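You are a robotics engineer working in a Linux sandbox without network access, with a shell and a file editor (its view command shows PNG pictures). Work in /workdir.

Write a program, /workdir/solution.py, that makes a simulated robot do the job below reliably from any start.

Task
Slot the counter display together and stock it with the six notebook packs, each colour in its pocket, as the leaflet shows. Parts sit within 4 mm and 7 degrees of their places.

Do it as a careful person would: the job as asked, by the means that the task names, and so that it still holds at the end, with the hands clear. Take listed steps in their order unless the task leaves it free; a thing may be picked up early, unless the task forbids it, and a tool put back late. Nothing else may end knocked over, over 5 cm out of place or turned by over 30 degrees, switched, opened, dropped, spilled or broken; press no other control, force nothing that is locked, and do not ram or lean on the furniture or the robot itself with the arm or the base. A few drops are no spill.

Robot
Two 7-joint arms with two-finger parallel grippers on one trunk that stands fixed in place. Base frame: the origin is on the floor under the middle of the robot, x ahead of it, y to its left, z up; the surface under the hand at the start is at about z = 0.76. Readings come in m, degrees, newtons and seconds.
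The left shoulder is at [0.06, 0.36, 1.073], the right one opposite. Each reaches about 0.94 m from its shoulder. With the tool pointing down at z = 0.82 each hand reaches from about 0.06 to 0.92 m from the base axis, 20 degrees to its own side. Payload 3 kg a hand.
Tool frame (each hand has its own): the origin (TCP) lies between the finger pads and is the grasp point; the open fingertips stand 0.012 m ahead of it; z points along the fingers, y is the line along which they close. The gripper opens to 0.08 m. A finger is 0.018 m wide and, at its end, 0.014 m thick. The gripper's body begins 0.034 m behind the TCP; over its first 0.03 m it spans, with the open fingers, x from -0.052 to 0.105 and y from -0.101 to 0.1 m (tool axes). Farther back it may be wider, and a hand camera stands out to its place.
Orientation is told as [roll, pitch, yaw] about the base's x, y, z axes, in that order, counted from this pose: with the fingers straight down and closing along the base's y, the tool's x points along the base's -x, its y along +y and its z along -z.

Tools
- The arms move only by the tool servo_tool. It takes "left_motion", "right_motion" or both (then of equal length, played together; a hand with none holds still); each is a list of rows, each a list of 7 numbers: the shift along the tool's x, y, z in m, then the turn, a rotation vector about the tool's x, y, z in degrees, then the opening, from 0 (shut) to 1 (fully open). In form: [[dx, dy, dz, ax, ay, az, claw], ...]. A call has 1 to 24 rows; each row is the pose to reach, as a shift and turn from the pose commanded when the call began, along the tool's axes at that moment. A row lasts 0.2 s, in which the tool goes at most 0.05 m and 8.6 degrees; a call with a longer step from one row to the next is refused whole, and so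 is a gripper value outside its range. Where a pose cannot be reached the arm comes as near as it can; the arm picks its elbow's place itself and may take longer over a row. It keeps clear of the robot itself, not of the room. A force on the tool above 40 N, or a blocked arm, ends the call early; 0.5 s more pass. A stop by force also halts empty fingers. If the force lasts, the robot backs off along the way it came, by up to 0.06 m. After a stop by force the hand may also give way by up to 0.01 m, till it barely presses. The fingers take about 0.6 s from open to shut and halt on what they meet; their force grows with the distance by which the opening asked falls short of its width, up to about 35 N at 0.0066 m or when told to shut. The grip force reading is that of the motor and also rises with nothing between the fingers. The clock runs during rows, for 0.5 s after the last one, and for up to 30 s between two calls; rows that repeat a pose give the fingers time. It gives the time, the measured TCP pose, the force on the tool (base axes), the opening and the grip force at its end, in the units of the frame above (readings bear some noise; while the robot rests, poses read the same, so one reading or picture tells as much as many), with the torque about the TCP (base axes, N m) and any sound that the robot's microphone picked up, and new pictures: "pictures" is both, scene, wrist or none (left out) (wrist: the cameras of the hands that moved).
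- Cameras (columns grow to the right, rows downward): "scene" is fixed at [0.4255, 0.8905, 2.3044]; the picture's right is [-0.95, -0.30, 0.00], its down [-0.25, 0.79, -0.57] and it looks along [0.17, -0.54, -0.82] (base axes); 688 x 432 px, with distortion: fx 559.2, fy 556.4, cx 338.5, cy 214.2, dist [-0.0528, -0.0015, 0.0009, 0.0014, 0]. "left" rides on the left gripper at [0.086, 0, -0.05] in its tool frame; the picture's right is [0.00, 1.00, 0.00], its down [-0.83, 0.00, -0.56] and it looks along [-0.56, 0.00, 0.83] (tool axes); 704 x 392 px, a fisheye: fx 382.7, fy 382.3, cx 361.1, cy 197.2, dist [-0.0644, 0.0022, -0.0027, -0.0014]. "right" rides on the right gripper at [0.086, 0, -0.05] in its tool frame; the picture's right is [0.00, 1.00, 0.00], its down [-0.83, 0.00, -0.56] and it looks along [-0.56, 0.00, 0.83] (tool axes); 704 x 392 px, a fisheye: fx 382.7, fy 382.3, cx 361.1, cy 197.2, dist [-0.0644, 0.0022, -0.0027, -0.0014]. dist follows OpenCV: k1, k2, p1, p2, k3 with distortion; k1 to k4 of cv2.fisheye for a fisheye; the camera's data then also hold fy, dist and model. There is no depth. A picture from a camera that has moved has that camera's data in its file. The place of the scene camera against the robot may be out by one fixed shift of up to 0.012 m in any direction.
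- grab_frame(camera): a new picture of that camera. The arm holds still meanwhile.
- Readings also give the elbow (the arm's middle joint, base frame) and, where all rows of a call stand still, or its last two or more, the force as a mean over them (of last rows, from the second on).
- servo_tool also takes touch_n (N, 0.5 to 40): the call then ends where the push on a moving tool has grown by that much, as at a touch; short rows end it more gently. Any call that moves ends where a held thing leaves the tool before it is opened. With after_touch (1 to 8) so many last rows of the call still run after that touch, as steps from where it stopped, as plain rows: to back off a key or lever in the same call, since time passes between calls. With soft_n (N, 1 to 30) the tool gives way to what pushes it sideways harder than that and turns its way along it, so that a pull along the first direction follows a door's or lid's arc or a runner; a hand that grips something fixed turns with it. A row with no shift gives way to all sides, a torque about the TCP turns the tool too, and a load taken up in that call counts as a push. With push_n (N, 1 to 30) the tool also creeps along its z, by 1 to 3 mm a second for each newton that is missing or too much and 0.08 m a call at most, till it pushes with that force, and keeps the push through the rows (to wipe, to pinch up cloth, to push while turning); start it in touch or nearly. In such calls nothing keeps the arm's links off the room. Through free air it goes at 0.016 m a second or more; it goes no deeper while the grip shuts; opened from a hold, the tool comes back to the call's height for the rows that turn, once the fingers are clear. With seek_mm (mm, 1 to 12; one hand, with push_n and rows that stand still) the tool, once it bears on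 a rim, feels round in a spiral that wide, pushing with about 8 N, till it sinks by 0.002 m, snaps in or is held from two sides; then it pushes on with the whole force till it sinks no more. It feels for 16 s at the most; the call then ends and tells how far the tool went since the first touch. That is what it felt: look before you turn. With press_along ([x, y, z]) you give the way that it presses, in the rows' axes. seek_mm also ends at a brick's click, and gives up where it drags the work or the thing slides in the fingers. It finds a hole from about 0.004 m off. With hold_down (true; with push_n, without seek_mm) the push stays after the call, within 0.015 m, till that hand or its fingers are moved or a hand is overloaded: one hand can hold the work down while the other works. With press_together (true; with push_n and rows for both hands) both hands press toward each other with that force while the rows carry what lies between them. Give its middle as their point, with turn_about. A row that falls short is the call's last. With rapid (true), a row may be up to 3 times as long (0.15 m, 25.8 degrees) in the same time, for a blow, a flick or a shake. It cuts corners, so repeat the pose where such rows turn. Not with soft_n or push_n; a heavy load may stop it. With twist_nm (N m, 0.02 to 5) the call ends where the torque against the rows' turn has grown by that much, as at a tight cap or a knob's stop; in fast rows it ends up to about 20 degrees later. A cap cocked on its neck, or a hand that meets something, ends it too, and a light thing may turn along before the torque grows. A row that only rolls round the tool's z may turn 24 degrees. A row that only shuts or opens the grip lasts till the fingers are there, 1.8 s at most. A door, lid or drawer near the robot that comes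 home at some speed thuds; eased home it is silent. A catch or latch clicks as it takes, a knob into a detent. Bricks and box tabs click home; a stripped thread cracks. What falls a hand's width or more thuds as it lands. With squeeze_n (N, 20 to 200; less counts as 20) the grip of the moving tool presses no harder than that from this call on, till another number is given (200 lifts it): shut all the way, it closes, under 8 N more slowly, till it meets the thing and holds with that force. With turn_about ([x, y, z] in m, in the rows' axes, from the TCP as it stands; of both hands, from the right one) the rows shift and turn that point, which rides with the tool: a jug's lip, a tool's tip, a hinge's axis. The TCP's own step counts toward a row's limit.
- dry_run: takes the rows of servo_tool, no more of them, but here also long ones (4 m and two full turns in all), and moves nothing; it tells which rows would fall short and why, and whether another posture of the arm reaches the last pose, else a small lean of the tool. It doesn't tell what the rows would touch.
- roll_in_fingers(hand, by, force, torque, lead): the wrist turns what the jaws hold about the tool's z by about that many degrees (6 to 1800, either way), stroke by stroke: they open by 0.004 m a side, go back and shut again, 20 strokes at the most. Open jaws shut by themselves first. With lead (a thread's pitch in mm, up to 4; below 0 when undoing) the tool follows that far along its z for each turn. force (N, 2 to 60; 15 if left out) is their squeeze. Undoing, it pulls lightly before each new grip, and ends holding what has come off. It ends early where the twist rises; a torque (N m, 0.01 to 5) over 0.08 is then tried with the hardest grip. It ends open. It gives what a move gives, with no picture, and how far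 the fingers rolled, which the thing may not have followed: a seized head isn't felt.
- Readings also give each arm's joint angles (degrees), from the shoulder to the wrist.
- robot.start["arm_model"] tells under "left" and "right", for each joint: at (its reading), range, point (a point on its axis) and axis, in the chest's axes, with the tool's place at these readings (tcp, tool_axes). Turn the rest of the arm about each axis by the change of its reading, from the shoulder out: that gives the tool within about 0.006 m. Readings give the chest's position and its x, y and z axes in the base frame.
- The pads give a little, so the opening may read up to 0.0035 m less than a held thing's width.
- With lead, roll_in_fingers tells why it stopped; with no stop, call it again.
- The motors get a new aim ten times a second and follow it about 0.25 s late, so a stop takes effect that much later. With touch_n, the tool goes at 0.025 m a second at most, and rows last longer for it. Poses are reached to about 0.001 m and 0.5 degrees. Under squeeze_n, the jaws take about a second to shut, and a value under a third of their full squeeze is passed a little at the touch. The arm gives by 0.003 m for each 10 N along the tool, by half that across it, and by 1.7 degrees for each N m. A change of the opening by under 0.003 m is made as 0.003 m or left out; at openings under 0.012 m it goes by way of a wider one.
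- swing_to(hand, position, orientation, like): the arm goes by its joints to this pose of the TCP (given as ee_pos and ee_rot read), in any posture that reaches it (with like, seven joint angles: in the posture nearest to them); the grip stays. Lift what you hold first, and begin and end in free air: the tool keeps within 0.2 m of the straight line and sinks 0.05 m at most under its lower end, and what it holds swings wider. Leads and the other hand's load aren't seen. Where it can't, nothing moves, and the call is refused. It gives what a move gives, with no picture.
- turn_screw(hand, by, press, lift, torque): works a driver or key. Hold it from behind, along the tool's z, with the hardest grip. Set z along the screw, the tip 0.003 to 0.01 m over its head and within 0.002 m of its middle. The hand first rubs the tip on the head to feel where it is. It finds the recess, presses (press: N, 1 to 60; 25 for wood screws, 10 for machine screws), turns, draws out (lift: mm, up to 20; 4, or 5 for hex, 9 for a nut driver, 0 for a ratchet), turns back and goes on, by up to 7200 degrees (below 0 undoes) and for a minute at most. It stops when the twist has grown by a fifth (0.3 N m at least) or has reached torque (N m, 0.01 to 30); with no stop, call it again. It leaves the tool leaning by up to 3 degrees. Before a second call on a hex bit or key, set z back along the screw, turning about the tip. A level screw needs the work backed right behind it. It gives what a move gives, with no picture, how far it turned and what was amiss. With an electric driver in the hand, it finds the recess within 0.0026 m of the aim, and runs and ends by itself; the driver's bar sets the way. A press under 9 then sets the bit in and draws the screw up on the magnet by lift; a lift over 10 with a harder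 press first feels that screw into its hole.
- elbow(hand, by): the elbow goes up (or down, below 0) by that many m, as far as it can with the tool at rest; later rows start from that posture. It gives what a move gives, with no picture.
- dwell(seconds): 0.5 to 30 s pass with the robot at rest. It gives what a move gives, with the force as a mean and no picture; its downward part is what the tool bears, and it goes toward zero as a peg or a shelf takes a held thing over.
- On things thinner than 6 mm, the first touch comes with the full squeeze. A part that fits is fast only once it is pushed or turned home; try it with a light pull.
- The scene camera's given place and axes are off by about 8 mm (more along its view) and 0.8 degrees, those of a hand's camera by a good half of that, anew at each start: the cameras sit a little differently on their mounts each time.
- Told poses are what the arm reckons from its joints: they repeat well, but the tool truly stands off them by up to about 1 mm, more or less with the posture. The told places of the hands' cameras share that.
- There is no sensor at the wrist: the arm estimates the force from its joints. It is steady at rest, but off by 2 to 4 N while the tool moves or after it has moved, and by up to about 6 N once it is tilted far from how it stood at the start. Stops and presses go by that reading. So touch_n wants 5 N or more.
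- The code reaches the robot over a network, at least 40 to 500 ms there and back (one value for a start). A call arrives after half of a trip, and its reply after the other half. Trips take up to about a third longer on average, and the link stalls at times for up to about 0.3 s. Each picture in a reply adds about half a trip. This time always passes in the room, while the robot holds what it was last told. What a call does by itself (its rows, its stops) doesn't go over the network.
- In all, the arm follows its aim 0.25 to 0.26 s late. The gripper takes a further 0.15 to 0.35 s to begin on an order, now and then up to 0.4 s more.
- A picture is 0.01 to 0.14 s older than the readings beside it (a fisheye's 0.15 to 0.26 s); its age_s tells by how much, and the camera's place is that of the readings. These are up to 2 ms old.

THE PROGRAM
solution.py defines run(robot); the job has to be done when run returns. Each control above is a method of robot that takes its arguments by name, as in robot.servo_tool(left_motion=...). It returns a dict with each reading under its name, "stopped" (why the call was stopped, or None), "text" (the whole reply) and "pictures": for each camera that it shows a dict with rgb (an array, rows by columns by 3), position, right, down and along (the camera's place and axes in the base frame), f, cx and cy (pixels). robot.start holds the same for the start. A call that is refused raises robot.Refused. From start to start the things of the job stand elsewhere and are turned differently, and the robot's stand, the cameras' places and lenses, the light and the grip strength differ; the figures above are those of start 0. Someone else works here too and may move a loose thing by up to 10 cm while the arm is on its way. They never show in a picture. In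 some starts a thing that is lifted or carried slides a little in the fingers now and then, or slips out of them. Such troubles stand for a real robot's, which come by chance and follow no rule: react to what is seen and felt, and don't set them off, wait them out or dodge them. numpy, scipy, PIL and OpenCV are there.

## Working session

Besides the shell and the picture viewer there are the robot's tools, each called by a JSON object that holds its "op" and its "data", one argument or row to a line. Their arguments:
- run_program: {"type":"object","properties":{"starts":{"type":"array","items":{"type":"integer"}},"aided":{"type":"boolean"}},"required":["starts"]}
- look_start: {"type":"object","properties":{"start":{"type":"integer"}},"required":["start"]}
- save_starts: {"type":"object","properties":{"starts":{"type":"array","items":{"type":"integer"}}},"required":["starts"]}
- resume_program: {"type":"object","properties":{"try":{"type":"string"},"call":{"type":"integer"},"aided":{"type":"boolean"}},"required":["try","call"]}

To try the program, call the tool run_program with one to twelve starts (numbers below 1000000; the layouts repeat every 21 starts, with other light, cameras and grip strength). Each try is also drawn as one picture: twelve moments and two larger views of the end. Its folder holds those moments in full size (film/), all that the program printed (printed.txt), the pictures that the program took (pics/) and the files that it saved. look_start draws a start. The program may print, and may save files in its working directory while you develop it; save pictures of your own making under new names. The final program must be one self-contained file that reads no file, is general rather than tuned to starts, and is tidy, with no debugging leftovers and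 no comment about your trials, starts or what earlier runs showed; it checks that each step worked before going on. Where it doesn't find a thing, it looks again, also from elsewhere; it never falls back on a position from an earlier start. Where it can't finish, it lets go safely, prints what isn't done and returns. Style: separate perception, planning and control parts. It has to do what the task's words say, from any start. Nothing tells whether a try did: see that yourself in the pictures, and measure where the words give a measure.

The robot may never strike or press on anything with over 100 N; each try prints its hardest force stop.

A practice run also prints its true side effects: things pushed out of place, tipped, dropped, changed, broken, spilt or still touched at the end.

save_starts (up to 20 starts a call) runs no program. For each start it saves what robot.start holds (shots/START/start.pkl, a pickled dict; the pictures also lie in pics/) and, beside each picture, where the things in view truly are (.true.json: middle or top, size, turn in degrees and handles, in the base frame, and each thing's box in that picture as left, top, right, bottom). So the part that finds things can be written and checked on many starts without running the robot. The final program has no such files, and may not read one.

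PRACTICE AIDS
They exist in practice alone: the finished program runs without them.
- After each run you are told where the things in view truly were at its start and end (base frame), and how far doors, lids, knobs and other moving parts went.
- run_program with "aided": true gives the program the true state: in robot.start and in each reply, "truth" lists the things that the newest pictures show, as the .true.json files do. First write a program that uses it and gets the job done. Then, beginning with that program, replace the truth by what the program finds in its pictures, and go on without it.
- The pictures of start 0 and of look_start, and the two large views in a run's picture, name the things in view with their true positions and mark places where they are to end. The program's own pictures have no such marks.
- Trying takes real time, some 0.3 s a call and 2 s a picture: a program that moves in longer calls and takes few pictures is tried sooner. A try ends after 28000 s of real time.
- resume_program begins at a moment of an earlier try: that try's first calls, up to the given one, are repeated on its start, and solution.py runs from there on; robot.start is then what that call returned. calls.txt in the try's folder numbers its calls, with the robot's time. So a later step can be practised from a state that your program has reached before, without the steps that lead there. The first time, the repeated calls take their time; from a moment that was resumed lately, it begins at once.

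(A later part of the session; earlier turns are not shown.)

```bash
cd /workdir; sed -n 380,760p src/c_planning.py
```

```text
    """A grasp for a part in any pose: one that suits the goal, or else one that leads to such a grasp
    by way of the table or of the other hand."""
    grasp = plan_grasp(part, scene, goal)
    if grasp is not None and not part.snags:
        return grasp
    options, others = ways_to_take(part, all_grasps(part.kind), scene), [body for body in scene if body is not part]
    direct = next((grasp for grasp, _ in goal.ways(options)), None)
    options = [grasp for grasp in options if grasp.cost + 6 < cost_of(direct)]
    if not options:
        return direct
    takers = [grasp for grasp, _ in goal.ways(all_grasps(part.kind))]
    givers = options[:6] + options[6::1 + len(options) // 30]
    stops = [] if direct else plan_stops(part, goal, others)
    ways = itertools.chain((grasp for stop in stops for grasp, _ in stop.ways(options)),
                           (giver for giver in givers if any(meetings(giver, takers, others))),
                           (giver for giver in givers[:12] if any(relays(giver, takers, others))))
    return next(ways, direct)


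def plan_stops(part, goal, scene):
    """The ways to stand a riser or a pack on the table for a new grip: first those from which it can
    go to the goal, then those from which it can go to one of these."""
    turns = {"pack": [pose()], "low riser": [pose(), pose(pitch=90)],
             "tall riser": [pose(), pose(pitch=90), pose(roll=90)]}.get(part.kind, [])
    spots = [spot for spot in table_spots(np.array([0.5, 0, TABLE_Z]), (-0.45, 0.45)) if not yaw_of(spot)]
    rooms = clearance([Body("spot", np.eye(4), Shape().block(0.1, 0.1, 0.15))], spots, scene, 0.1)
    sides = np.array([spot[1, 3] for spot in spots])
    spots = [spots[np.argmax(np.where(side * sides > 0.1, rooms, -1) - 0.01 * np.abs(sides))] for side in SIDE.values()]
    places = [come_to_rest(part.shape, spot @ pose(yaw=yaw) @ turn @ pose(-part.shape.middle))
              for spot in spots for turn in turns for yaw in range(0, 180 if part.reversible else 360, 45)]
    stops = [Goal(part, place, scene) for place in places if room_for(part, place, scene)[0] >= 0.015]

    def grips(ways):
        return {(grasp.hand, grasp.grip.tobytes()): grasp.cost for grasp, _ in ways[::-1]}

    offers, found = {stop: grips(stop.ways(all_grasps(part.kind), 0.003, APPROACH)) for stop in stops}, []
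    wanted = grips(goal.ways(all_grasps(part.kind))) if stops else {}
    for _ in range(2):
        costs = {stop: min((cost + wanted[key] for key, cost in offer.items() if key in wanted), default=np.inf)
                 for stop, offer in offers.items() if stop not in found}
        level = sorted((stop for stop in costs if costs[stop] < np.inf), key=costs.get)
        wanted = {key: cost + costs[stop] for stop in level[::-1] for key, cost in offers[stop].items()}
        found += level
    return found


MEETINGS = np.array([pose((x, y, z), yaw, pitch, roll) for x in (0.45, 0.55, 0.68) for y in (0, 0.13, -0.13)
                     for z in (0.93, 1.02, 1.12) for yaw in both_ways(0, 30) for pitch in both_ways(0, 25)
                     for roll in both_ways(0, 20)])


def meetings(giver, takers, scene):
    """The ways in which one hand can offer its part so that the other gets one of the takers' grasps:
    each as that grasp and the part's pose."""
    part = giver.part
    giving = [body for back in (0, 0.04) for body in hand_bodies(backed_off(giver.grip, back), giver.gape)]
    wrist = apply(giver.grip, (0, 0, -WRIST_TO_TCP))
    takers = [grasp for grasp in takers if grasp.hand != giver.hand
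              and np.linalg.norm(apply(grasp.grip, (0, 0, -WRIST_TO_TCP)) - wrist) > WRISTS_APART]
    takers = with_room(takers, np.eye(4), giving, (0, 0.035, STAND_OFF), HANDS_APART, HANDS_APART + 0.006)
    for taker in takers[:6] + takers[6::1 + len(takers) // 14]:
        grips = {grasp.hand: grasp.grip for grasp in (giver, taker)}
        across = unit(apply(grips["left"], (0, 0, -WRIST_TO_TCP)) - apply(grips["right"], (0, 0, -WRIST_TO_TCP)))
        up = -grips["left"][:3, 2] - grips["right"][:3, 2] + 0.05 * grips["left"][:3, 0] + 0.04 * grips["right"][:3, 0]
        up = unit(up - (up @ across) * across)
        frame = pose((giver.grip + taker.grip)[:3, 3] / 2)
        frame[:3, :3] = np.transpose([np.cross(across, up), across, up])
        places = MEETINGS @ inverse(frame)
        able, strain = np.ones(len(places), bool), 3 * places[:, 2, 3] + 2 * np.abs(places[:, 1, 3])
        for hand, back in itertools.product(HANDS, (0, STAND_OFF)):
            tools = backed_off(places @ grips[hand], back)
            arm = Wrist(hand, tools)
            able &= reaches(hand, tools) & (tilt_of(tools) < 100)
            strain += (tilt_of(tools) / 70) ** 2 + ((arm.bend - 70) / 70) ** 2 + (arm.twist / TWIST_SPAN) ** 4
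        movers = [Body(part.kind, np.eye(4)), *giving, *hand_bodies(backed_off(taker.grip, 0.03), FULL_OPENING)]
        places = places[able][np.argsort(strain[able])[:60]]
        places = places[clearance(movers, places, [*scene, TABLE]) >= 0.05]
        if len(places):
            yield taker.changed(part=part), places[0]


def relays(giver, takers, scene):
    """The meetings after which the first hand can take the part back with one of the takers' grasps."""
    firm = [grasp for grasp in all_grasps(giver.part.kind) if grasp.depth > 0.02]
    return (meeting for meeting in meetings(giver, firm, scene) if any(meetings(meeting[0], takers, scene)))


def cautious_steps(distance, narrows):
    """Steps along a way; they are shortest round the depths at which something may be met."""
    depths = np.linspace(0, distance, int(np.ceil(max(distance, 0) / 0.0011)) + 1)[1:]
    near = np.abs(depths[:, None] - narrows).min(1) < 0.0045
    return depths[near | (np.arange(len(depths))[::-1] % 3 == 0)]


POST_LEAN, POST_INSET = 8.0, 0.003


def post_corner(hand):
    """Toward which corner of its hole a post is led: the back one on the hand's own side."""
    return np.array([-SIDE[hand], 1.0, 0])


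def entering_pose(kind, place, hand):
    """How a part goes down toward its place: a panel with its back corner first, a post leaning
    with one corner well inside the hole, and a part for a pocket a little off the back wall."""
    if kind == "panel":
        corner = pose((0.07, 0, 0))
        return place @ corner @ pose(pitch=2.5) @ inverse(corner)
    if kind == "post":
        way = post_corner(hand)
        corner = pose(place[:3, 3] + way * POST_SIDE / 2)
        return corner @ step_pose([*-way * POST_INSET, *np.cross(EZ, way) * POST_LEAN]) @ inverse(corner) @ place
    return pose((0, -0.0015 * (kind in POCKETED), 0)) @ place


def plan_true_up(post, place, scene, hands):
    """A wide grasp round the top of a leaning post, were it upright, that closes along its lean."""
    closing = np.argmax(np.abs((inverse(place) @ post.pose)[:2, 2]))
    options = [grasp.changed(width=0.032) for grasp in all_grasps("post")
               if grasp.hand in hands and abs(grasp.grip[closing, 1]) > 0.9 and grasp.grip[2, 3] > POST_LENGTH - 0.02]
    return next(iter(usable(options, place, scene, (0, STAND_OFF))), None)


def looking_pose(target, bearing, distance, dip=CAMERA_DIP, tilt=0.0):
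    """The tool's pose whose camera sees the target from that far, along that bearing and dip."""
    tool = tool_pose((0, 0, 0), bearing, -tilt)
    ray = pose(yaw=bearing, pitch=dip)[:3, 0]
    return pose(target - distance * ray - apply(tool, CAMERA_IN_TOOL)) @ tool


def plan_lookout(hand, target, bearings, scene, keep_off=(), distances=(0.24, 0.28, 0.32, 0.36, 0.4, 0.45),
                 slants=((45, 0), (35, 12), (60, 0))):
    """Where an empty hand can stand to see the target: near to it, and along a liked bearing."""
    options = itertools.product(enumerate(bearings), enumerate(distances), enumerate(slants))
    movers = hand_movers(FULL_OPENING)
    for (_, bearing), (_, distance), (_, slant) in sorted(options, key=lambda o: sum(rank for rank, _ in o)):
        tool = looking_pose(target, bearing, distance, *slant)
        if (reaches(hand, tool) and tool[2, 3] > TABLE_Z + 0.06 and clearance(movers, tool, scene)[0] >= 0.03
                and clearance(movers, tool, keep_off, 0.08)[0] >= 0.07):
            return tool
    return None


TABLE_FRONT = 0.39                              # no thing is set down nearer than this
SITE_X, SITE_YAW = 0.53, -90.0
SITE_SHIFT, SITE_TURN = 0.018, 6.0              # how near to the site is near enough
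TURNING_ROOM = 0.055                            # the plinth is turned this much nearer, away from the racks


def plan_site(plinth, scene):
    """Where the display is to be built: facing the robot, in reach of both hands, clear of the racks."""
    sites = [pose((SITE_X, y, TABLE_Z), SITE_YAW) for y in np.arange(-0.12, 0.121, 0.01)]
    deep = Body("plinth", pose((0, 0.05, 0)), Shape().block(*plinth.shape.size[:2] + (0, 0.1), PLINTH_TOP))
    room = clearance([deep], sites, scene, 0.06)
    return sites[int(np.argmax(room - 0.2 * np.abs([site[1, 3] for site in sites])))]


def turn_to(place, goal):
    return wrap(yaw_of(goal) - yaw_of(place))


def swept_by(plinth, site):
    """The room that the plinth takes on its way to the site, and with the fingertips that turn it there."""
    shift, turn = site[:3, 3] - plinth.pose[:3, 3], turn_to(plinth.pose, site)
    wide = Shape().block(*plinth.shape.size[:2] + 0.04 * (abs(turn) > SITE_TURN), PLINTH_TOP)
    return ([Body("plinth", pose(shift * share) @ plinth.pose) for share in np.linspace(0, 1, 6)]
            + [Body("plinth", site @ pose(yaw=-turn * share), wide) for share in np.linspace(0, 1, 2 + int(abs(turn) / 12))])


def leading(flags):
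    """How many of the flags are set, from the first one on."""
    return int(np.argmin(np.r_[flags, False]))


def free_run(hand, tools, scene):
    """The first of these poses, as far as the shut hand and its arm have reach and room."""
    tools = np.array(tools)
    free = (clearance(hand_movers(0.0), tools, scene, 0.01) >= 0.008) & (arm_room(hand, tools, scene) >= 0.01)
    return tools[:leading(reaches(hand, tools) & free)]


def plan_drag(plinth, site, scene):
    """Fingertips on the plinth's leading rim draw it toward the site; it lags a little behind them.
    Returns the hand and its poses."""
    shift = 1.06 * (site[:3, 3] - plinth.pose[:3, 3])
    heading, rim = unit(shift @ plinth.pose[:3, :3]), plinth.shape.size[:2] / 2 - 0.017
    point = apply(plinth.pose, heading / np.max(np.abs(heading[:2]) / rim) + (PLINTH_TOP + FINGER_TIP) * EZ)
    runs = [(hand, free_run(hand, [tool_pose(point + shift * share, yaw * SIDE[hand])
                                   for share in np.linspace(0, 1, 20)], scene))
            for hand, yaw in itertools.product(HANDS, (-90, -45, -135, 0))]
    return max(((hand, run) for hand, run in runs if len(run) > 3), default=None,
               key=lambda option: len(option[1]) - Wrist(option[0], option[1][0]).stretch)


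def plan_carry(plinth, site, scene):
    """Both hands take the plinth between their shut fingertips, and turn and slide it toward the site as far as they
    can. At its long sides they keep apart by pushing near opposite corners, which serves only to turn it.
    Returns each hand's poses, which begin and end clear of the plinth, and its last pose."""
    turn, half, shift = turn_to(plinth.pose, site), plinth.shape.size / 2, site[:3, 3] - plinth.pose[:3, 3]
    places = np.array([pose(shift * min(1, share * max(1, abs(turn) / 30))) @ plinth.pose @ pose(yaw=turn * share)
                       for share in np.linspace(0, 1, 3 + int(abs(turn) / 3 + np.linalg.norm(shift) / 0.01))])

    def hold(hand, out, lever):
        point, options = out * half + np.sign(turn) * lever * np.cross(EZ, out) + (0.014 + FINGER_TIP) * EZ, []
        for yaw in range(0, 360, 30):
            finger = np.abs(out @ pose(yaw=yaw)[:3, :3]) @ (0.009, 0.016, 0)
            pressing, clear = (places @ tool_pose(point + out * (finger + gap), yaw) for gap in (-0.005, 0.011))
            options.append((min(len(free_run(hand, tools, scene)) for tools in (pressing, clear)), pressing, clear))
        return max(options, key=lambda option: option[0] + SIDE[hand] * option[1][option[0] // 2, 1, 0])

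    plans, holds = [], [(EX, 0), (EX, 0.04), (EX, 0.07)] + [(EY, 0.085), (EY, 0.11)] * bool(abs(turn) >= SITE_TURN)
    for (out, lever), sign in itertools.product(holds, (1, -1)):
        counts, pressing, clear = zip(*(hold(hand, sign * SIDE[hand] * out, lever) for hand in HANDS))
        count = min(*counts, leading(arms_apart(*pressing) >= ARMS_APART))
        if count >= 3 and pressing[0][0, 1, 3] > pressing[1][0, 1, 3]:
            paths = [[off[0], on[0], *on[:count], on[count - 1], off[count - 1]] for on, off in zip(pressing, clear)]
            plans.append((dict(zip(HANDS, paths)), places[count - 1]))
    return max(plans, key=lambda plan: len(plan[0]["left"]), default=None)


def plan_touch(part, shifts, scene):
    """A hand and its poses, to draw the part through these shifts with a fingertip on its leading half."""
    for lead in (0.02, 0.035, 0):
        over = part.middle + lead * unit(shifts[-1, :3, 3]) + 0.3 * EZ
        shares = [free_share(point, (point - 0.6 * EZ)[None], part, 0.003)[0]
                  for point in over + 0.007 * np.array([EX, EY, -EX, -EY])]
        if max(shares) == 1:
            continue
        top = over + (FINGER_TIP - 0.6 * min(shares) - 0.003) * EZ
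        for hand, tilt, yaw in itertools.product(sorted(HANDS, key=lambda hand: -SIDE[hand] * top[1]),
                                                 (0, 15, 30), range(0, 360, 30)):
            path = shifts @ tool_pose(top, yaw, -tilt)
            if len(free_run(hand, path, scene)) == len(path):
                return hand, path
    return None


def plan_nudge(part, scene, handy):
    """A part that cannot be gripped where it lies is drawn to a place where it is handy, along a way
    on which it does not tip over. Returns the hand and its poses."""
    others, flat = [body for body in scene if body is not part], come_to_rest(part.shape, part.pose)
    size, least = part.shape.size, min(0.008, room_for(part, part.pose, others)[0] - 0.001)
    ways = [pose(yaw=yaw)[:3, :3] @ flat[:3, np.argmin(np.abs(flat[2, :3]) - size)] for yaw in range(0, 360, 30)]
    ways = [way for way in ways if np.max(np.abs(way @ flat[:3, :3]) / size) * (np.abs(flat[2, :3]) @ size) < 0.62]
    for distance, way in itertools.product((0.02, 0.04, 0.06, 0.08, 0.11, 0.14, 0.18, 0.23), ways):
        shifts, moved = np.array([pose(way * distance * share) for share in np.linspace(0, 1, 11)]), copy.copy(part)
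        moved.pose = shifts[-1] @ flat
        if (moved.middle[0] >= TABLE_FRONT and room_for(part, shifts @ part.pose, others).min() >= least
                and room_for(part, moved.pose, others)[0] >= 0.008):
            plan = plan_touch(part, shifts, others)
            if plan and handy(moved, others):
                return plan
    return None


PINCH_INSET, PINCH_GAP = 0.018, 0.011           # from a pack's end to the fingertips, and from its sides on their way down


def pinching_poses(point, out):
    """The poses in which a corner of the shut fingertips touches a face there; the tool leans away from that face."""
    frame = pose(point, np.degrees(np.arctan2(out[1], out[0])))
    tips = [(x, y, FINGER_TIP) for x in (-0.009, 0.009) for y in (-0.014, 0.014)]
    turns = [pose(yaw=swing, pitch=lean) @ tool_pose((0, 0, 0), twist - swing)
             for lean in (20, 32, 42) for swing in (0, -35, 35) for twist in both_ways(12, 168)]
    return [frame @ pose(-min(apply(turn, tips), key=lambda tip: tip[0])) @ turn for turn in turns]


def free_pinches(hand, tools, out, ends, scene):
    """Those of the pinching poses that have reach and room at these shifts, also on their way out from there."""
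    tools = np.reshape(tools, (-1, 4, 4))
    for end, off in itertools.product(ends, (0 * out, PINCH_GAP * out + 0.05 * EZ, PINCH_GAP * out)):
        tools = tools[reaches(hand, pose(end + off) @ tools)]
        if len(tools):
            moved = pose(end + off) @ tools
            rooms = (clearance(hand_movers(0.0), moved, bodies, 0.01) for bodies in (scene, [TABLE]))
            tools = tools[(next(rooms) >= 0.005) & (next(rooms) >= 0.001) & (arm_room(hand, moved, scene) >= 0.01)]
    return list(tools)


def plan_raise(part, scene):
    """A pack that lies flat is too wide for one hand. Both hands take it between their shut fingertips near one
    end and lift that end, till the pack hangs down and can be stood on the table. Returns each hand's
    pose at the pack with its way out from there, the corners of their common way, and the pack's last pose."""
    if part.kind != "pack" or abs(part.pose[2, 1]) < np.cos(np.radians(25)):
        return None
    others, size, middle = [body for body in scene if body is not part], part.shape.size, part.middle
    high = (apply(part.pose, part.shape.corners)[:, 2].max() - size[1] - TABLE_Z + 0.012) * EZ
    moves = sorted(itertools.product(*[np.arange(-0.15, 0.151, 0.03)] * 2, [0]), key=np.linalg.norm)
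    for (across, along, end), side in itertools.product(((0, 2, 1), (2, 0, 1), (2, 0, -1), (0, 2, -1)), (1, -1)):
        ahead, arm = end * part.pose[:3, along], size[along] / 2 - PINCH_INSET
        outs = {hand: side * SIDE[hand] * part.pose[:3, across] for hand in HANDS}
        if abs(outs["left"][2]) > 0.12 or outs["left"][1] < -0.35:
            continue
        pinch = middle + arm * ahead + 0.004 * EZ
        tools = {hand: free_pinches(hand, pinching_poses(pinch + out * size[across] / 2, out), out, np.zeros((1, 3)), others)
                 for hand, out in outs.items()}
        if not all(tools.values()):
            continue
        upright = pose(middle) @ step_pose([0, 0, 0, *unit(np.cross(ahead, EZ)) * 90]) @ pose(-middle) @ part.pose
        places = np.array([pose(move) for move in moves]) @ come_to_rest(part.shape, upright)
        for place in places[(room_for(part, places, others) >= 0.025) & (places[:, 0, 3] >= TABLE_FRONT + 0.03)][:6]:
            last = apply(place, part.shape.middle) + arm * EZ - pinch
            way = np.array([np.zeros(3), (middle - pinch) * (1, 1, 0) + last * EZ + high, last + high, last])
            hanging = [pose(way[1] - last + share * (way[2] - way[1])) @ place for share in np.linspace(0, 1, 6)]
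            pairs = np.array(list(itertools.product(*(free_pinches(hand, tools[hand], outs[hand], [way[1] / 2, way[1], last], others)
                                                      for hand in HANDS))))
            if len(pairs) and room_for(part, hanging, others).min() >= 0.004:
                apart = np.min([arms_apart(*(pose(shift) @ pairs).swapaxes(0, 1)) for shift in way], axis=0)
                if apart.max() >= ARMS_APART:
                    return dict(zip(HANDS, zip(pairs[apart.argmax()], outs.values()))), way, place
    return None


def table_spots(near, span):
    """Places on the strip of table in front of the racks, the nearest first."""
    spots = [pose((x, y, TABLE_Z), yaw) for x in np.arange(TABLE_FRONT, 0.6, 0.025) for y in np.arange(*span, 0.025)
             for yaw in (0, 90) if (y > span[0] + 0.04 if yaw else x > TABLE_FRONT + 0.02)]
    return sorted(spots, key=lambda spot: np.linalg.norm(spot[:3, 3] - near))


def plan_aside(hold, held, scene):
    """A free spot for a part that is held in that pose, with its lowest face on the table."""
    level = come_to_rest(hold.part.shape, held)
    middle = apply(level, hold.part.shape.middle)
    places = np.array(table_spots(middle, (-0.6, 0.6))) @ pose((-middle[0], -middle[1], -TABLE_Z)) @ level
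    rooms = room_for(hold.part, places, scene)
    return next((place for margin in (0.055, 0.02) for place in places[rooms >= margin]
                 if usable([hold], place, scene)), None)


SMALL_PULL, SMALL_TURN = 0.04, 20.0             # well short of putting a rack out of place


def plan_pull(rack, home, scene):
    """Where a rack is to be drawn so that its parts can be taken. The board rack goes back to its
    home later; the others stay, and are drawn only a little."""
    base, origin, yaw = rack[0], home[:3, 3], yaw_of(home)
    if base.kind == "post stand":
        way = unit((SHOULDER["left" if origin[1] > 0 else "right"] - origin) * (1, 1, 0))
        turn = np.clip(wrap(np.degrees(np.arctan2(way[1], way[0])) + 90 - yaw, 180), -SMALL_TURN, SMALL_TURN)
        places = (pose(origin + way * SMALL_PULL * shift, yaw + turn * share)
                  for shift in (1, 0.75, 0.5) for share in (1, 0.5, 0))
    else:
        pulls = np.arange(0.025, 0.24, 0.01) if base.kind == "board rack" else (0.03, SMALL_PULL)
        places = (home @ pose((0, -pull, 0)) for spare in (0.03, 0.012, 0.002) for pull in pulls
                  if all_handy(rack, home @ pose((0, spare - pull, 0)), scene))
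    place = next((place for place in places if room_for(base, place, scene)[0] >= 0.008
                  and plan_handle(rack, place, scene)), base.pose)
    distance, angle = gap_between(base.pose, place)
    return place if distance > 0.005 or angle > 4 else None


def all_handy(rack, place, scene):
    """Whether the rack's parts could be taken from straight above, were it at that place."""
    motion = place @ inverse(rack[0].pose)
    return all(usable([grasp for grasp in plain_grasps(part.kind) if tilt_of(grasp.grip) < 1], motion @ as_gripped(part), scene)
               for part in rack[1:])


def plan_handle(rack, place, scene):
    """The foremost part by which the rack can be slid to that place, and the grasp for it."""
    for part in sorted(rack[1:], key=lambda part: part.middle[0]):
        options = ways_to_take(part, plain_grasps(part.kind), [*scene, *rack])
        for grasp in usable(options, place @ inverse(rack[0].pose) @ as_gripped(part), scene):
            return grasp.changed(part=part)
    return None
```

```bash
cd /workdir; sed -n 150,447p src/b_perception.py
```

```text
    for body in [*view.hands, *others]:
        if keep.any():
            margin = -0.0003 if body is own else 0.002 if body in view.hands else 0.0007
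            keep[keep] = ~hidden(view.pose[:3, 3], points[keep], body, margin)
    return keep


class Outline:
    """The points on a body's edges that a view should show."""

    def __init__(self, view, body, scene, most=400):
        self.view, self.body = view, body
        edges = body.shape.edges
        eye = apply(inverse(body.pose), view.pose[:3, 3])
        facing = np.einsum("nkj,nj->nk", edges[:, (2, 4)], eye - edges[:, 0]) > 0
        edges, facing = edges[facing.any(1)], facing[facing.any(1)]
        keep = in_sight(view, apply(body.pose, edges[:, 0]), {*scene, body}, body)
        edges, facing = edges[keep], facing[keep]
        pixels, along, *across = (view.project(apply(body.pose, edges[:, 0] + offset)) for offset in
                                  (0, edges[:, 1] * 1e-3, edges[:, 3] * 0.1, edges[:, 5] * 0.1))
        normals = unit(along - pixels)[:, ::-1] * (1, -1)
        breadth = np.stack([((p - pixels) * normals).sum(1) * 10 for p in across], 1)
        rim = ~facing.all(1)
        inward = np.where(facing[:, 0], breadth[:, 0], breadth[:, 1])
        normals[inward > 0] *= -1
        keep = (rim | (np.abs(breadth).min(1) > 3.5)) & (np.linalg.norm(along - pixels, axis=1) > 0.25)
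        keep = np.flatnonzero(keep)
        if len(keep) > most:
            keep = keep[np.linspace(0, len(keep) - 1, most).astype(int)]
        self.local, self.directions = edges[keep, 0], edges[keep, 1]
        self.normals, self.rim = normals[keep], rim[keep]

    def __len__(self):
        return len(self.local)

    @property
    def points(self):
        return apply(self.body.pose, self.local)

    def match(self, reach):
        """Looks across the edge for it: the pixels found, and how clear each is."""
        view, normals = self.view, self.normals
        pixels = view.project(self.points)
        offsets = np.arange(-reach - 1, reach + 1.01, 0.5)
        line = pixels[:, None] + offsets[:, None] * normals[:, None]
        profile = 0
        for side in (-1.5, 0, 1.5):
            at = (line + side * normals[:, None, ::-1] * (1, -1)).astype(np.float32)
            profile = profile + cv2.remap(view.image, at[..., 0], at[..., 1], cv2.INTER_CUBIC,
                                          borderMode=cv2.BORDER_REPLICATE) / 3
        slope = np.linalg.norm(profile[:, 2:] - profile[:, :-2], axis=2)
        before, at, after = slope[:, :-2], slope[:, 1:-1], slope[:, 2:]
        offsets, line = offsets[2:-2], line[:, 2:-2]
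        merit = np.where((at >= before) & (at > after), at / (at + 10), 0)
        merit = merit * np.exp(-(offsets / reach) ** 2)
        if self.body.colour != "white":
            colour, out = view.colour_map(self.body.colour), 2 * normals[:, None]
            contrast = view.read(colour, line - out) - view.read(colour, line + out)
            merit = merit * np.where(self.rim[:, None], 1 + 0.8 * contrast, 1)
        pick = np.arange(len(self)), merit.argmax(1)
        bend = np.minimum(before[pick] - 2 * at[pick] + after[pick], -1e-6)
        offset = offsets[pick[1]] + np.clip(0.25 * (before[pick] - after[pick]) / bend, -0.5, 0.5)
        clear = np.where(merit[pick] > 0, np.clip((at[pick] - 2.5) / 7, 0, 1), 0)
        return pixels + offset[:, None] * normals, clear

    def edginess(self, pixels, blur=0.0):
        """How much of an edge that runs the expected way the picture shows at those pixels."""
        return self.view.read(self.view.edge_maps(blur), pixels, direction_bins(self.normals))

    def borne_out(self):
        found, _ = self.match(2.5)
        miss = np.linalg.norm(found - self.view.project(self.points), axis=1)
        return (miss < 1.3) & (self.edginess(found) > 0.25)


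def outlines(views, bodies, scene, most=400):
    found = (Outline(view, body, scene, most) for view in views for body in bodies)
    return [outline for outline in found if len(outline)]


def support(views, bodies, scene):
    """The share of the expected edge points that the pictures bear out."""
    good = total = 0
    for outline in outlines(views, bodies, scene):
        good, total = good + outline.borne_out().sum(), total + len(outline)
    return good / (total + 5)


def search(views, bodies, scene, frame, spans, budget=4000, finest=1.5):
    """Moves the bodies as one, within +-spans along and about the frame's axes, to where
    edges and colours fit best. Returns the score of that fit."""
    lines = outlines(views, bodies, scene, max(30, 240 // len(bodies)))
    if sum(map(len, lines)) < 10:
        return 0.0
    spans, to_frame = np.asarray(spans, float), inverse(frame)
    axes = np.flatnonzero(spans)

    def pixels_of(line, steps):
        to_camera = (inverse(line.view.pose) @ frame @ step_pose(steps) @ to_frame).astype(np.float32)
        local = line.points.astype(np.float32) @ to_camera[:, :3, :3].transpose(0, 2, 1)
        return line.view.project_local(local + to_camera[:, None, :3, 3])

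    def score(steps, grain):
        total, blur = np.zeros(len(steps)), grain / 2 if grain > 2 else 0.0
        for line in lines:
            view, pixels = line.view, pixels_of(line, steps)
            total += line.edginess(pixels, blur).sum(1)
            if line.body.colour != "white" or line.body.kind == "pack":
                name = "cover" if line.body.kind == "pack" else line.body.colour
                colour, out = view.colour_map(name, blur), max(2, 0.7 * grain) * line.normals[line.rim]
                inside = view.read(colour, pixels[:, line.rim] - out)
                outside = view.read(colour, pixels[:, line.rim] + out)
                total += (inside - 0.7 * outside).sum(1) * (0.3 if name == "cover" else 0.8)
        return total / (sum(map(len, lines)) + 15)

    probe = np.vstack([np.zeros(6), np.diag(spans * 0.01)[axes]])
    moved = np.concatenate([((p[1:] - p[0]) * line.normals).sum(2) for line in lines
                            for p in [pixels_of(line, probe)]], axis=1)
    range_px = np.percentile(np.abs(moved), 85, axis=1) * 100
    grain = finest
    while np.prod(2 * np.ceil(range_px / grain) + 1) > budget:
        grain *= 2
    counts = np.maximum(np.ceil(range_px / grain), 1).astype(int)
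    stride = spans[axes] / counts

    def grid(ranges):
        steps = np.zeros((int(np.prod([len(r) for r in ranges])), 6))
        steps[:, axes] = np.array(list(itertools.product(*ranges))) * stride
        return steps

    steps = grid([range(-n, n + 1) for n in counts])
    while True:
        scores = score(steps, grain)
        best = np.argsort(-scores)[:24]
        if grain <= finest:
            break
        grain, stride = grain / 2, stride / 2
        steps = (steps[best, None] + grid([(-1, 0, 1)] * len(axes))).reshape(-1, 6)
        steps = np.unique(steps.round(7), axis=0)
    move_bodies(bodies, frame @ step_pose(steps[best[0]]) @ to_frame)
    return float(scores[best[0]])


class Freedom:
    """Six unknowns of a fit: bodies move together in a frame, or views each in their own.
    The spread says how far along and about each axis they are expected to move."""

    def __init__(self, members, spread, frame=None):
        self.members, self.frame, self.moved = list(members), frame, np.zeros(6)
        self.spread = np.maximum(np.asarray(spread, float), [1e-6] * 3 + [1e-4] * 3)

    def slopes(self, line, points, gradient):
        """How the points' distances across their edges change with the six unknowns."""
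        if line.body in self.members:
            frame, sign = self.frame, 1
        elif line.view in self.members:
            frame, sign = line.view.pose, -1
        else:
            return np.zeros((len(points), 6))
        turning = np.cross(points - frame[:3, 3], gradient) * np.pi / 180
        return sign * np.hstack([gradient @ frame[:3, :3], turning @ frame[:3, :3]])

    def move(self, step):
        self.moved += step
        if self.frame is None:
            for view in self.members:
                view.pose = view.pose @ step_pose(step)
        else:
            move_bodies(self.members, self.frame @ step_pose(step) @ inverse(self.frame))
            self.frame = rigid(self.frame @ step_pose(step))


def refine(views, bodies, scene, freedoms, reaches=(4, 2.5, 2)):
    """Robust least squares on the distances between expected and seen edges.
    Returns the spread that is left in each freedom's unknowns."""
    spread = np.concatenate([freedom.spread for freedom in freedoms])
    normal = np.eye(len(spread))
    for reach in reaches:
        lines = outlines(views, bodies, scene)
        matches = [line.match(reach) for line in lines]
        for _ in range(3):
            normal = np.eye(len(spread))
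            pull = -np.concatenate([freedom.moved for freedom in freedoms]) / spread
            for line, (found, clear) in zip(lines, matches):
                points = line.points
                pixels = line.view.project(points + np.vstack([np.zeros(3), np.eye(3) * 1e-5])[:, None])
                gradient = ((pixels[1:] - pixels[0]) * line.normals).sum(2).T * 1e5
                miss = ((found - pixels[0]) * line.normals).sum(1)
                slopes = np.hstack([f.slopes(line, points, gradient) for f in freedoms]) * spread
                weight = clear / (1 + (miss / (0.3 * reach)) ** 2)
                normal += slopes.T @ (slopes * weight[:, None])
                pull += slopes.T @ (weight * miss)
            step = np.linalg.solve(normal, pull) * spread
            for freedom, part in zip(freedoms, step.reshape(-1, 6)):
                freedom.move(part)
    return (np.sqrt(np.diag(np.linalg.inv(normal))) * spread).reshape(-1, 6)


def fit_near(views, part, beside, scene, frame, spans, freedoms):
    """Refines a part, with the bodies beside it, from where it should be and from the best place
    within the spans. The second has to fit clearly better. Returns the support of the chosen fit."""
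    movable = [part, *beside, *views]
    start, fits = [thing.pose for thing in movable], []
    for searching in (False, True):
        for thing, place in zip(movable, start):
            thing.pose = place
        if searching:
            search(views, [part], scene, frame, spans, budget=2500)
        refine(views, [part, *beside], scene, freedoms())
        fits.append((support(views, [part], scene) + 0.06 * (not searching), [thing.pose for thing in movable]))
    fit, places = max(fits, key=lambda result: result[0])
    for thing, place in zip(movable, places):
        thing.pose = place
    return fit


def on_table(bodies, shift=0.02, turn=10.0):
    """The freedom of bodies that stand on the table with the first of them."""
    return Freedom(bodies, [shift, shift, 0, 0, 0, turn], pose(bodies[0].middle))


def unsteady(views, shift=0.0005, turn=0.1):
    """The freedoms of cameras that truly stand a little off their told places."""
    return [Freedom([view], [shift] * 3 + [turn] * 3) for view in views]


def colour_peaks(views, colour, heights, blur, scene, most):
    """Places on the table over which the views show that colour at those heights."""
    cell = 0.005
    x, y = np.meshgrid(np.arange(*WORK_AREA[0], cell), np.arange(*WORK_AREA[1], cell), indexing="ij")
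    total, count = np.zeros(x.size), np.zeros(x.size)
    for view, height in itertools.product(views, heights):
        points = np.stack([x.ravel(), y.ravel(), np.full(x.size, TABLE_Z + height)], -1)
        seen = in_sight(view, points, [])
        shown = seen * view.read(view.colour_map(colour), view.project(points))
        lit = np.flatnonzero(shown > 0.1)
        beyond = view.pose[:3, 3] + 1.5 * unit(points[lit] - view.pose[:3, 3])
        for body in scene:
            explained = lit[hidden(view.pose[:3, 3], beyond, body, 0.004)]
            seen[explained], shown[explained] = False, 0
        total, count = total + shown, count + seen
    level = total / np.maximum(count, 0.5 + len(heights) / 2)
    level = cv2.GaussianBlur(level.reshape(x.shape), (0, 0), blur / cell)
    peaks = []
    while len(peaks) < most and level.max() > 0.12:
        at = np.unravel_index(level.argmax(), level.shape)
        peaks.append(np.array([x[at], y[at], TABLE_Z]))
        level[np.hypot(x - x[at], y - y[at]) < 0.02 + 2 * blur] = 0
    return peaks


def hunt(views, bodies, scene, starts, shift, turn):
    """Tries the first body, with the others on it, near each start pose and leaves it at the best."""
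    def search_from(start, spans, **options):
        place_bodies(bodies, start)
        return search(views, bodies, [*scene, *bodies], start, spans, **options), bodies[0].pose

    found = [search_from(start, [shift, shift, 0, 0, 0, turn], budget=600, finest=5.0) for start in starts]
    found.sort(key=lambda result: -result[0])
    found = [search_from(start, [0.01, 0.01, 0, 0, 0, 5], budget=600) for _, start in found[:5]]
    if not found:
        return 0.0
    score, best = max(found, key=lambda result: result[0])
    place_bodies(bodies, best)
    refine(views, bodies, [*scene, *bodies], [on_table(bodies), *unsteady(views, 0.001, 0.2)])
    return score


def find(views, bodies, scene):
    """Looks for a thing that stands on the table, with what it holds, by its colour and then by
    its edges. Tells how well it fits."""
    colour, heights, blur, offset, yaws, shift = CLUES[bodies[0].kind]
    peaks = colour_peaks(views, colour, heights, blur, scene, 3)
    starts = [pose(peak, yaw) @ pose(-np.array([*offset, 0])) for peak in peaks for yaw in yaws]
    return hunt(views, bodies, scene, starts, shift, 15)


def find_loose(views, kinds, scene):
    """The best fitting loose thing of one of these kinds that is not yet part of the scene."""
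    found = [(find(views, [body], scene), body) for body in (Body(kind, np.eye(4)) for kind in sorted(kinds))]
    found = [(score, body) for score, body in found if support(views, [body], scene) > 0.55]
    return max(found, key=lambda result: result[0])[1] if found else None


def pack_colours(views, packs, scene):
    """The colour of each pack's front cover; each colour is given once."""
    names = [name for row in POCKETS for name in row]
    cover = np.array([[x, -0.0152, z] for x in np.linspace(-0.03, 0.035, 9) for z in np.linspace(0.05, 0.138, 12)])
    misfit = np.ones((len(packs), len(names)))
    for row, pack in enumerate(packs):
        points, tints = apply(pack.pose, cover), []
        for view in views:
            pixels = view.project(points[in_sight(view, points, scene, pack)])
            tints.extend(np.transpose([view.read(channel, pixels) for channel in view.chroma()[:2]]))
        if tints:
            misfit[row] = np.linalg.norm(np.median(tints, 0) - [COLOURS[name] for name in names], axis=1)
    _, columns = linear_sum_assignment(misfit ** 2)
    return [names[column] for column in columns]
```

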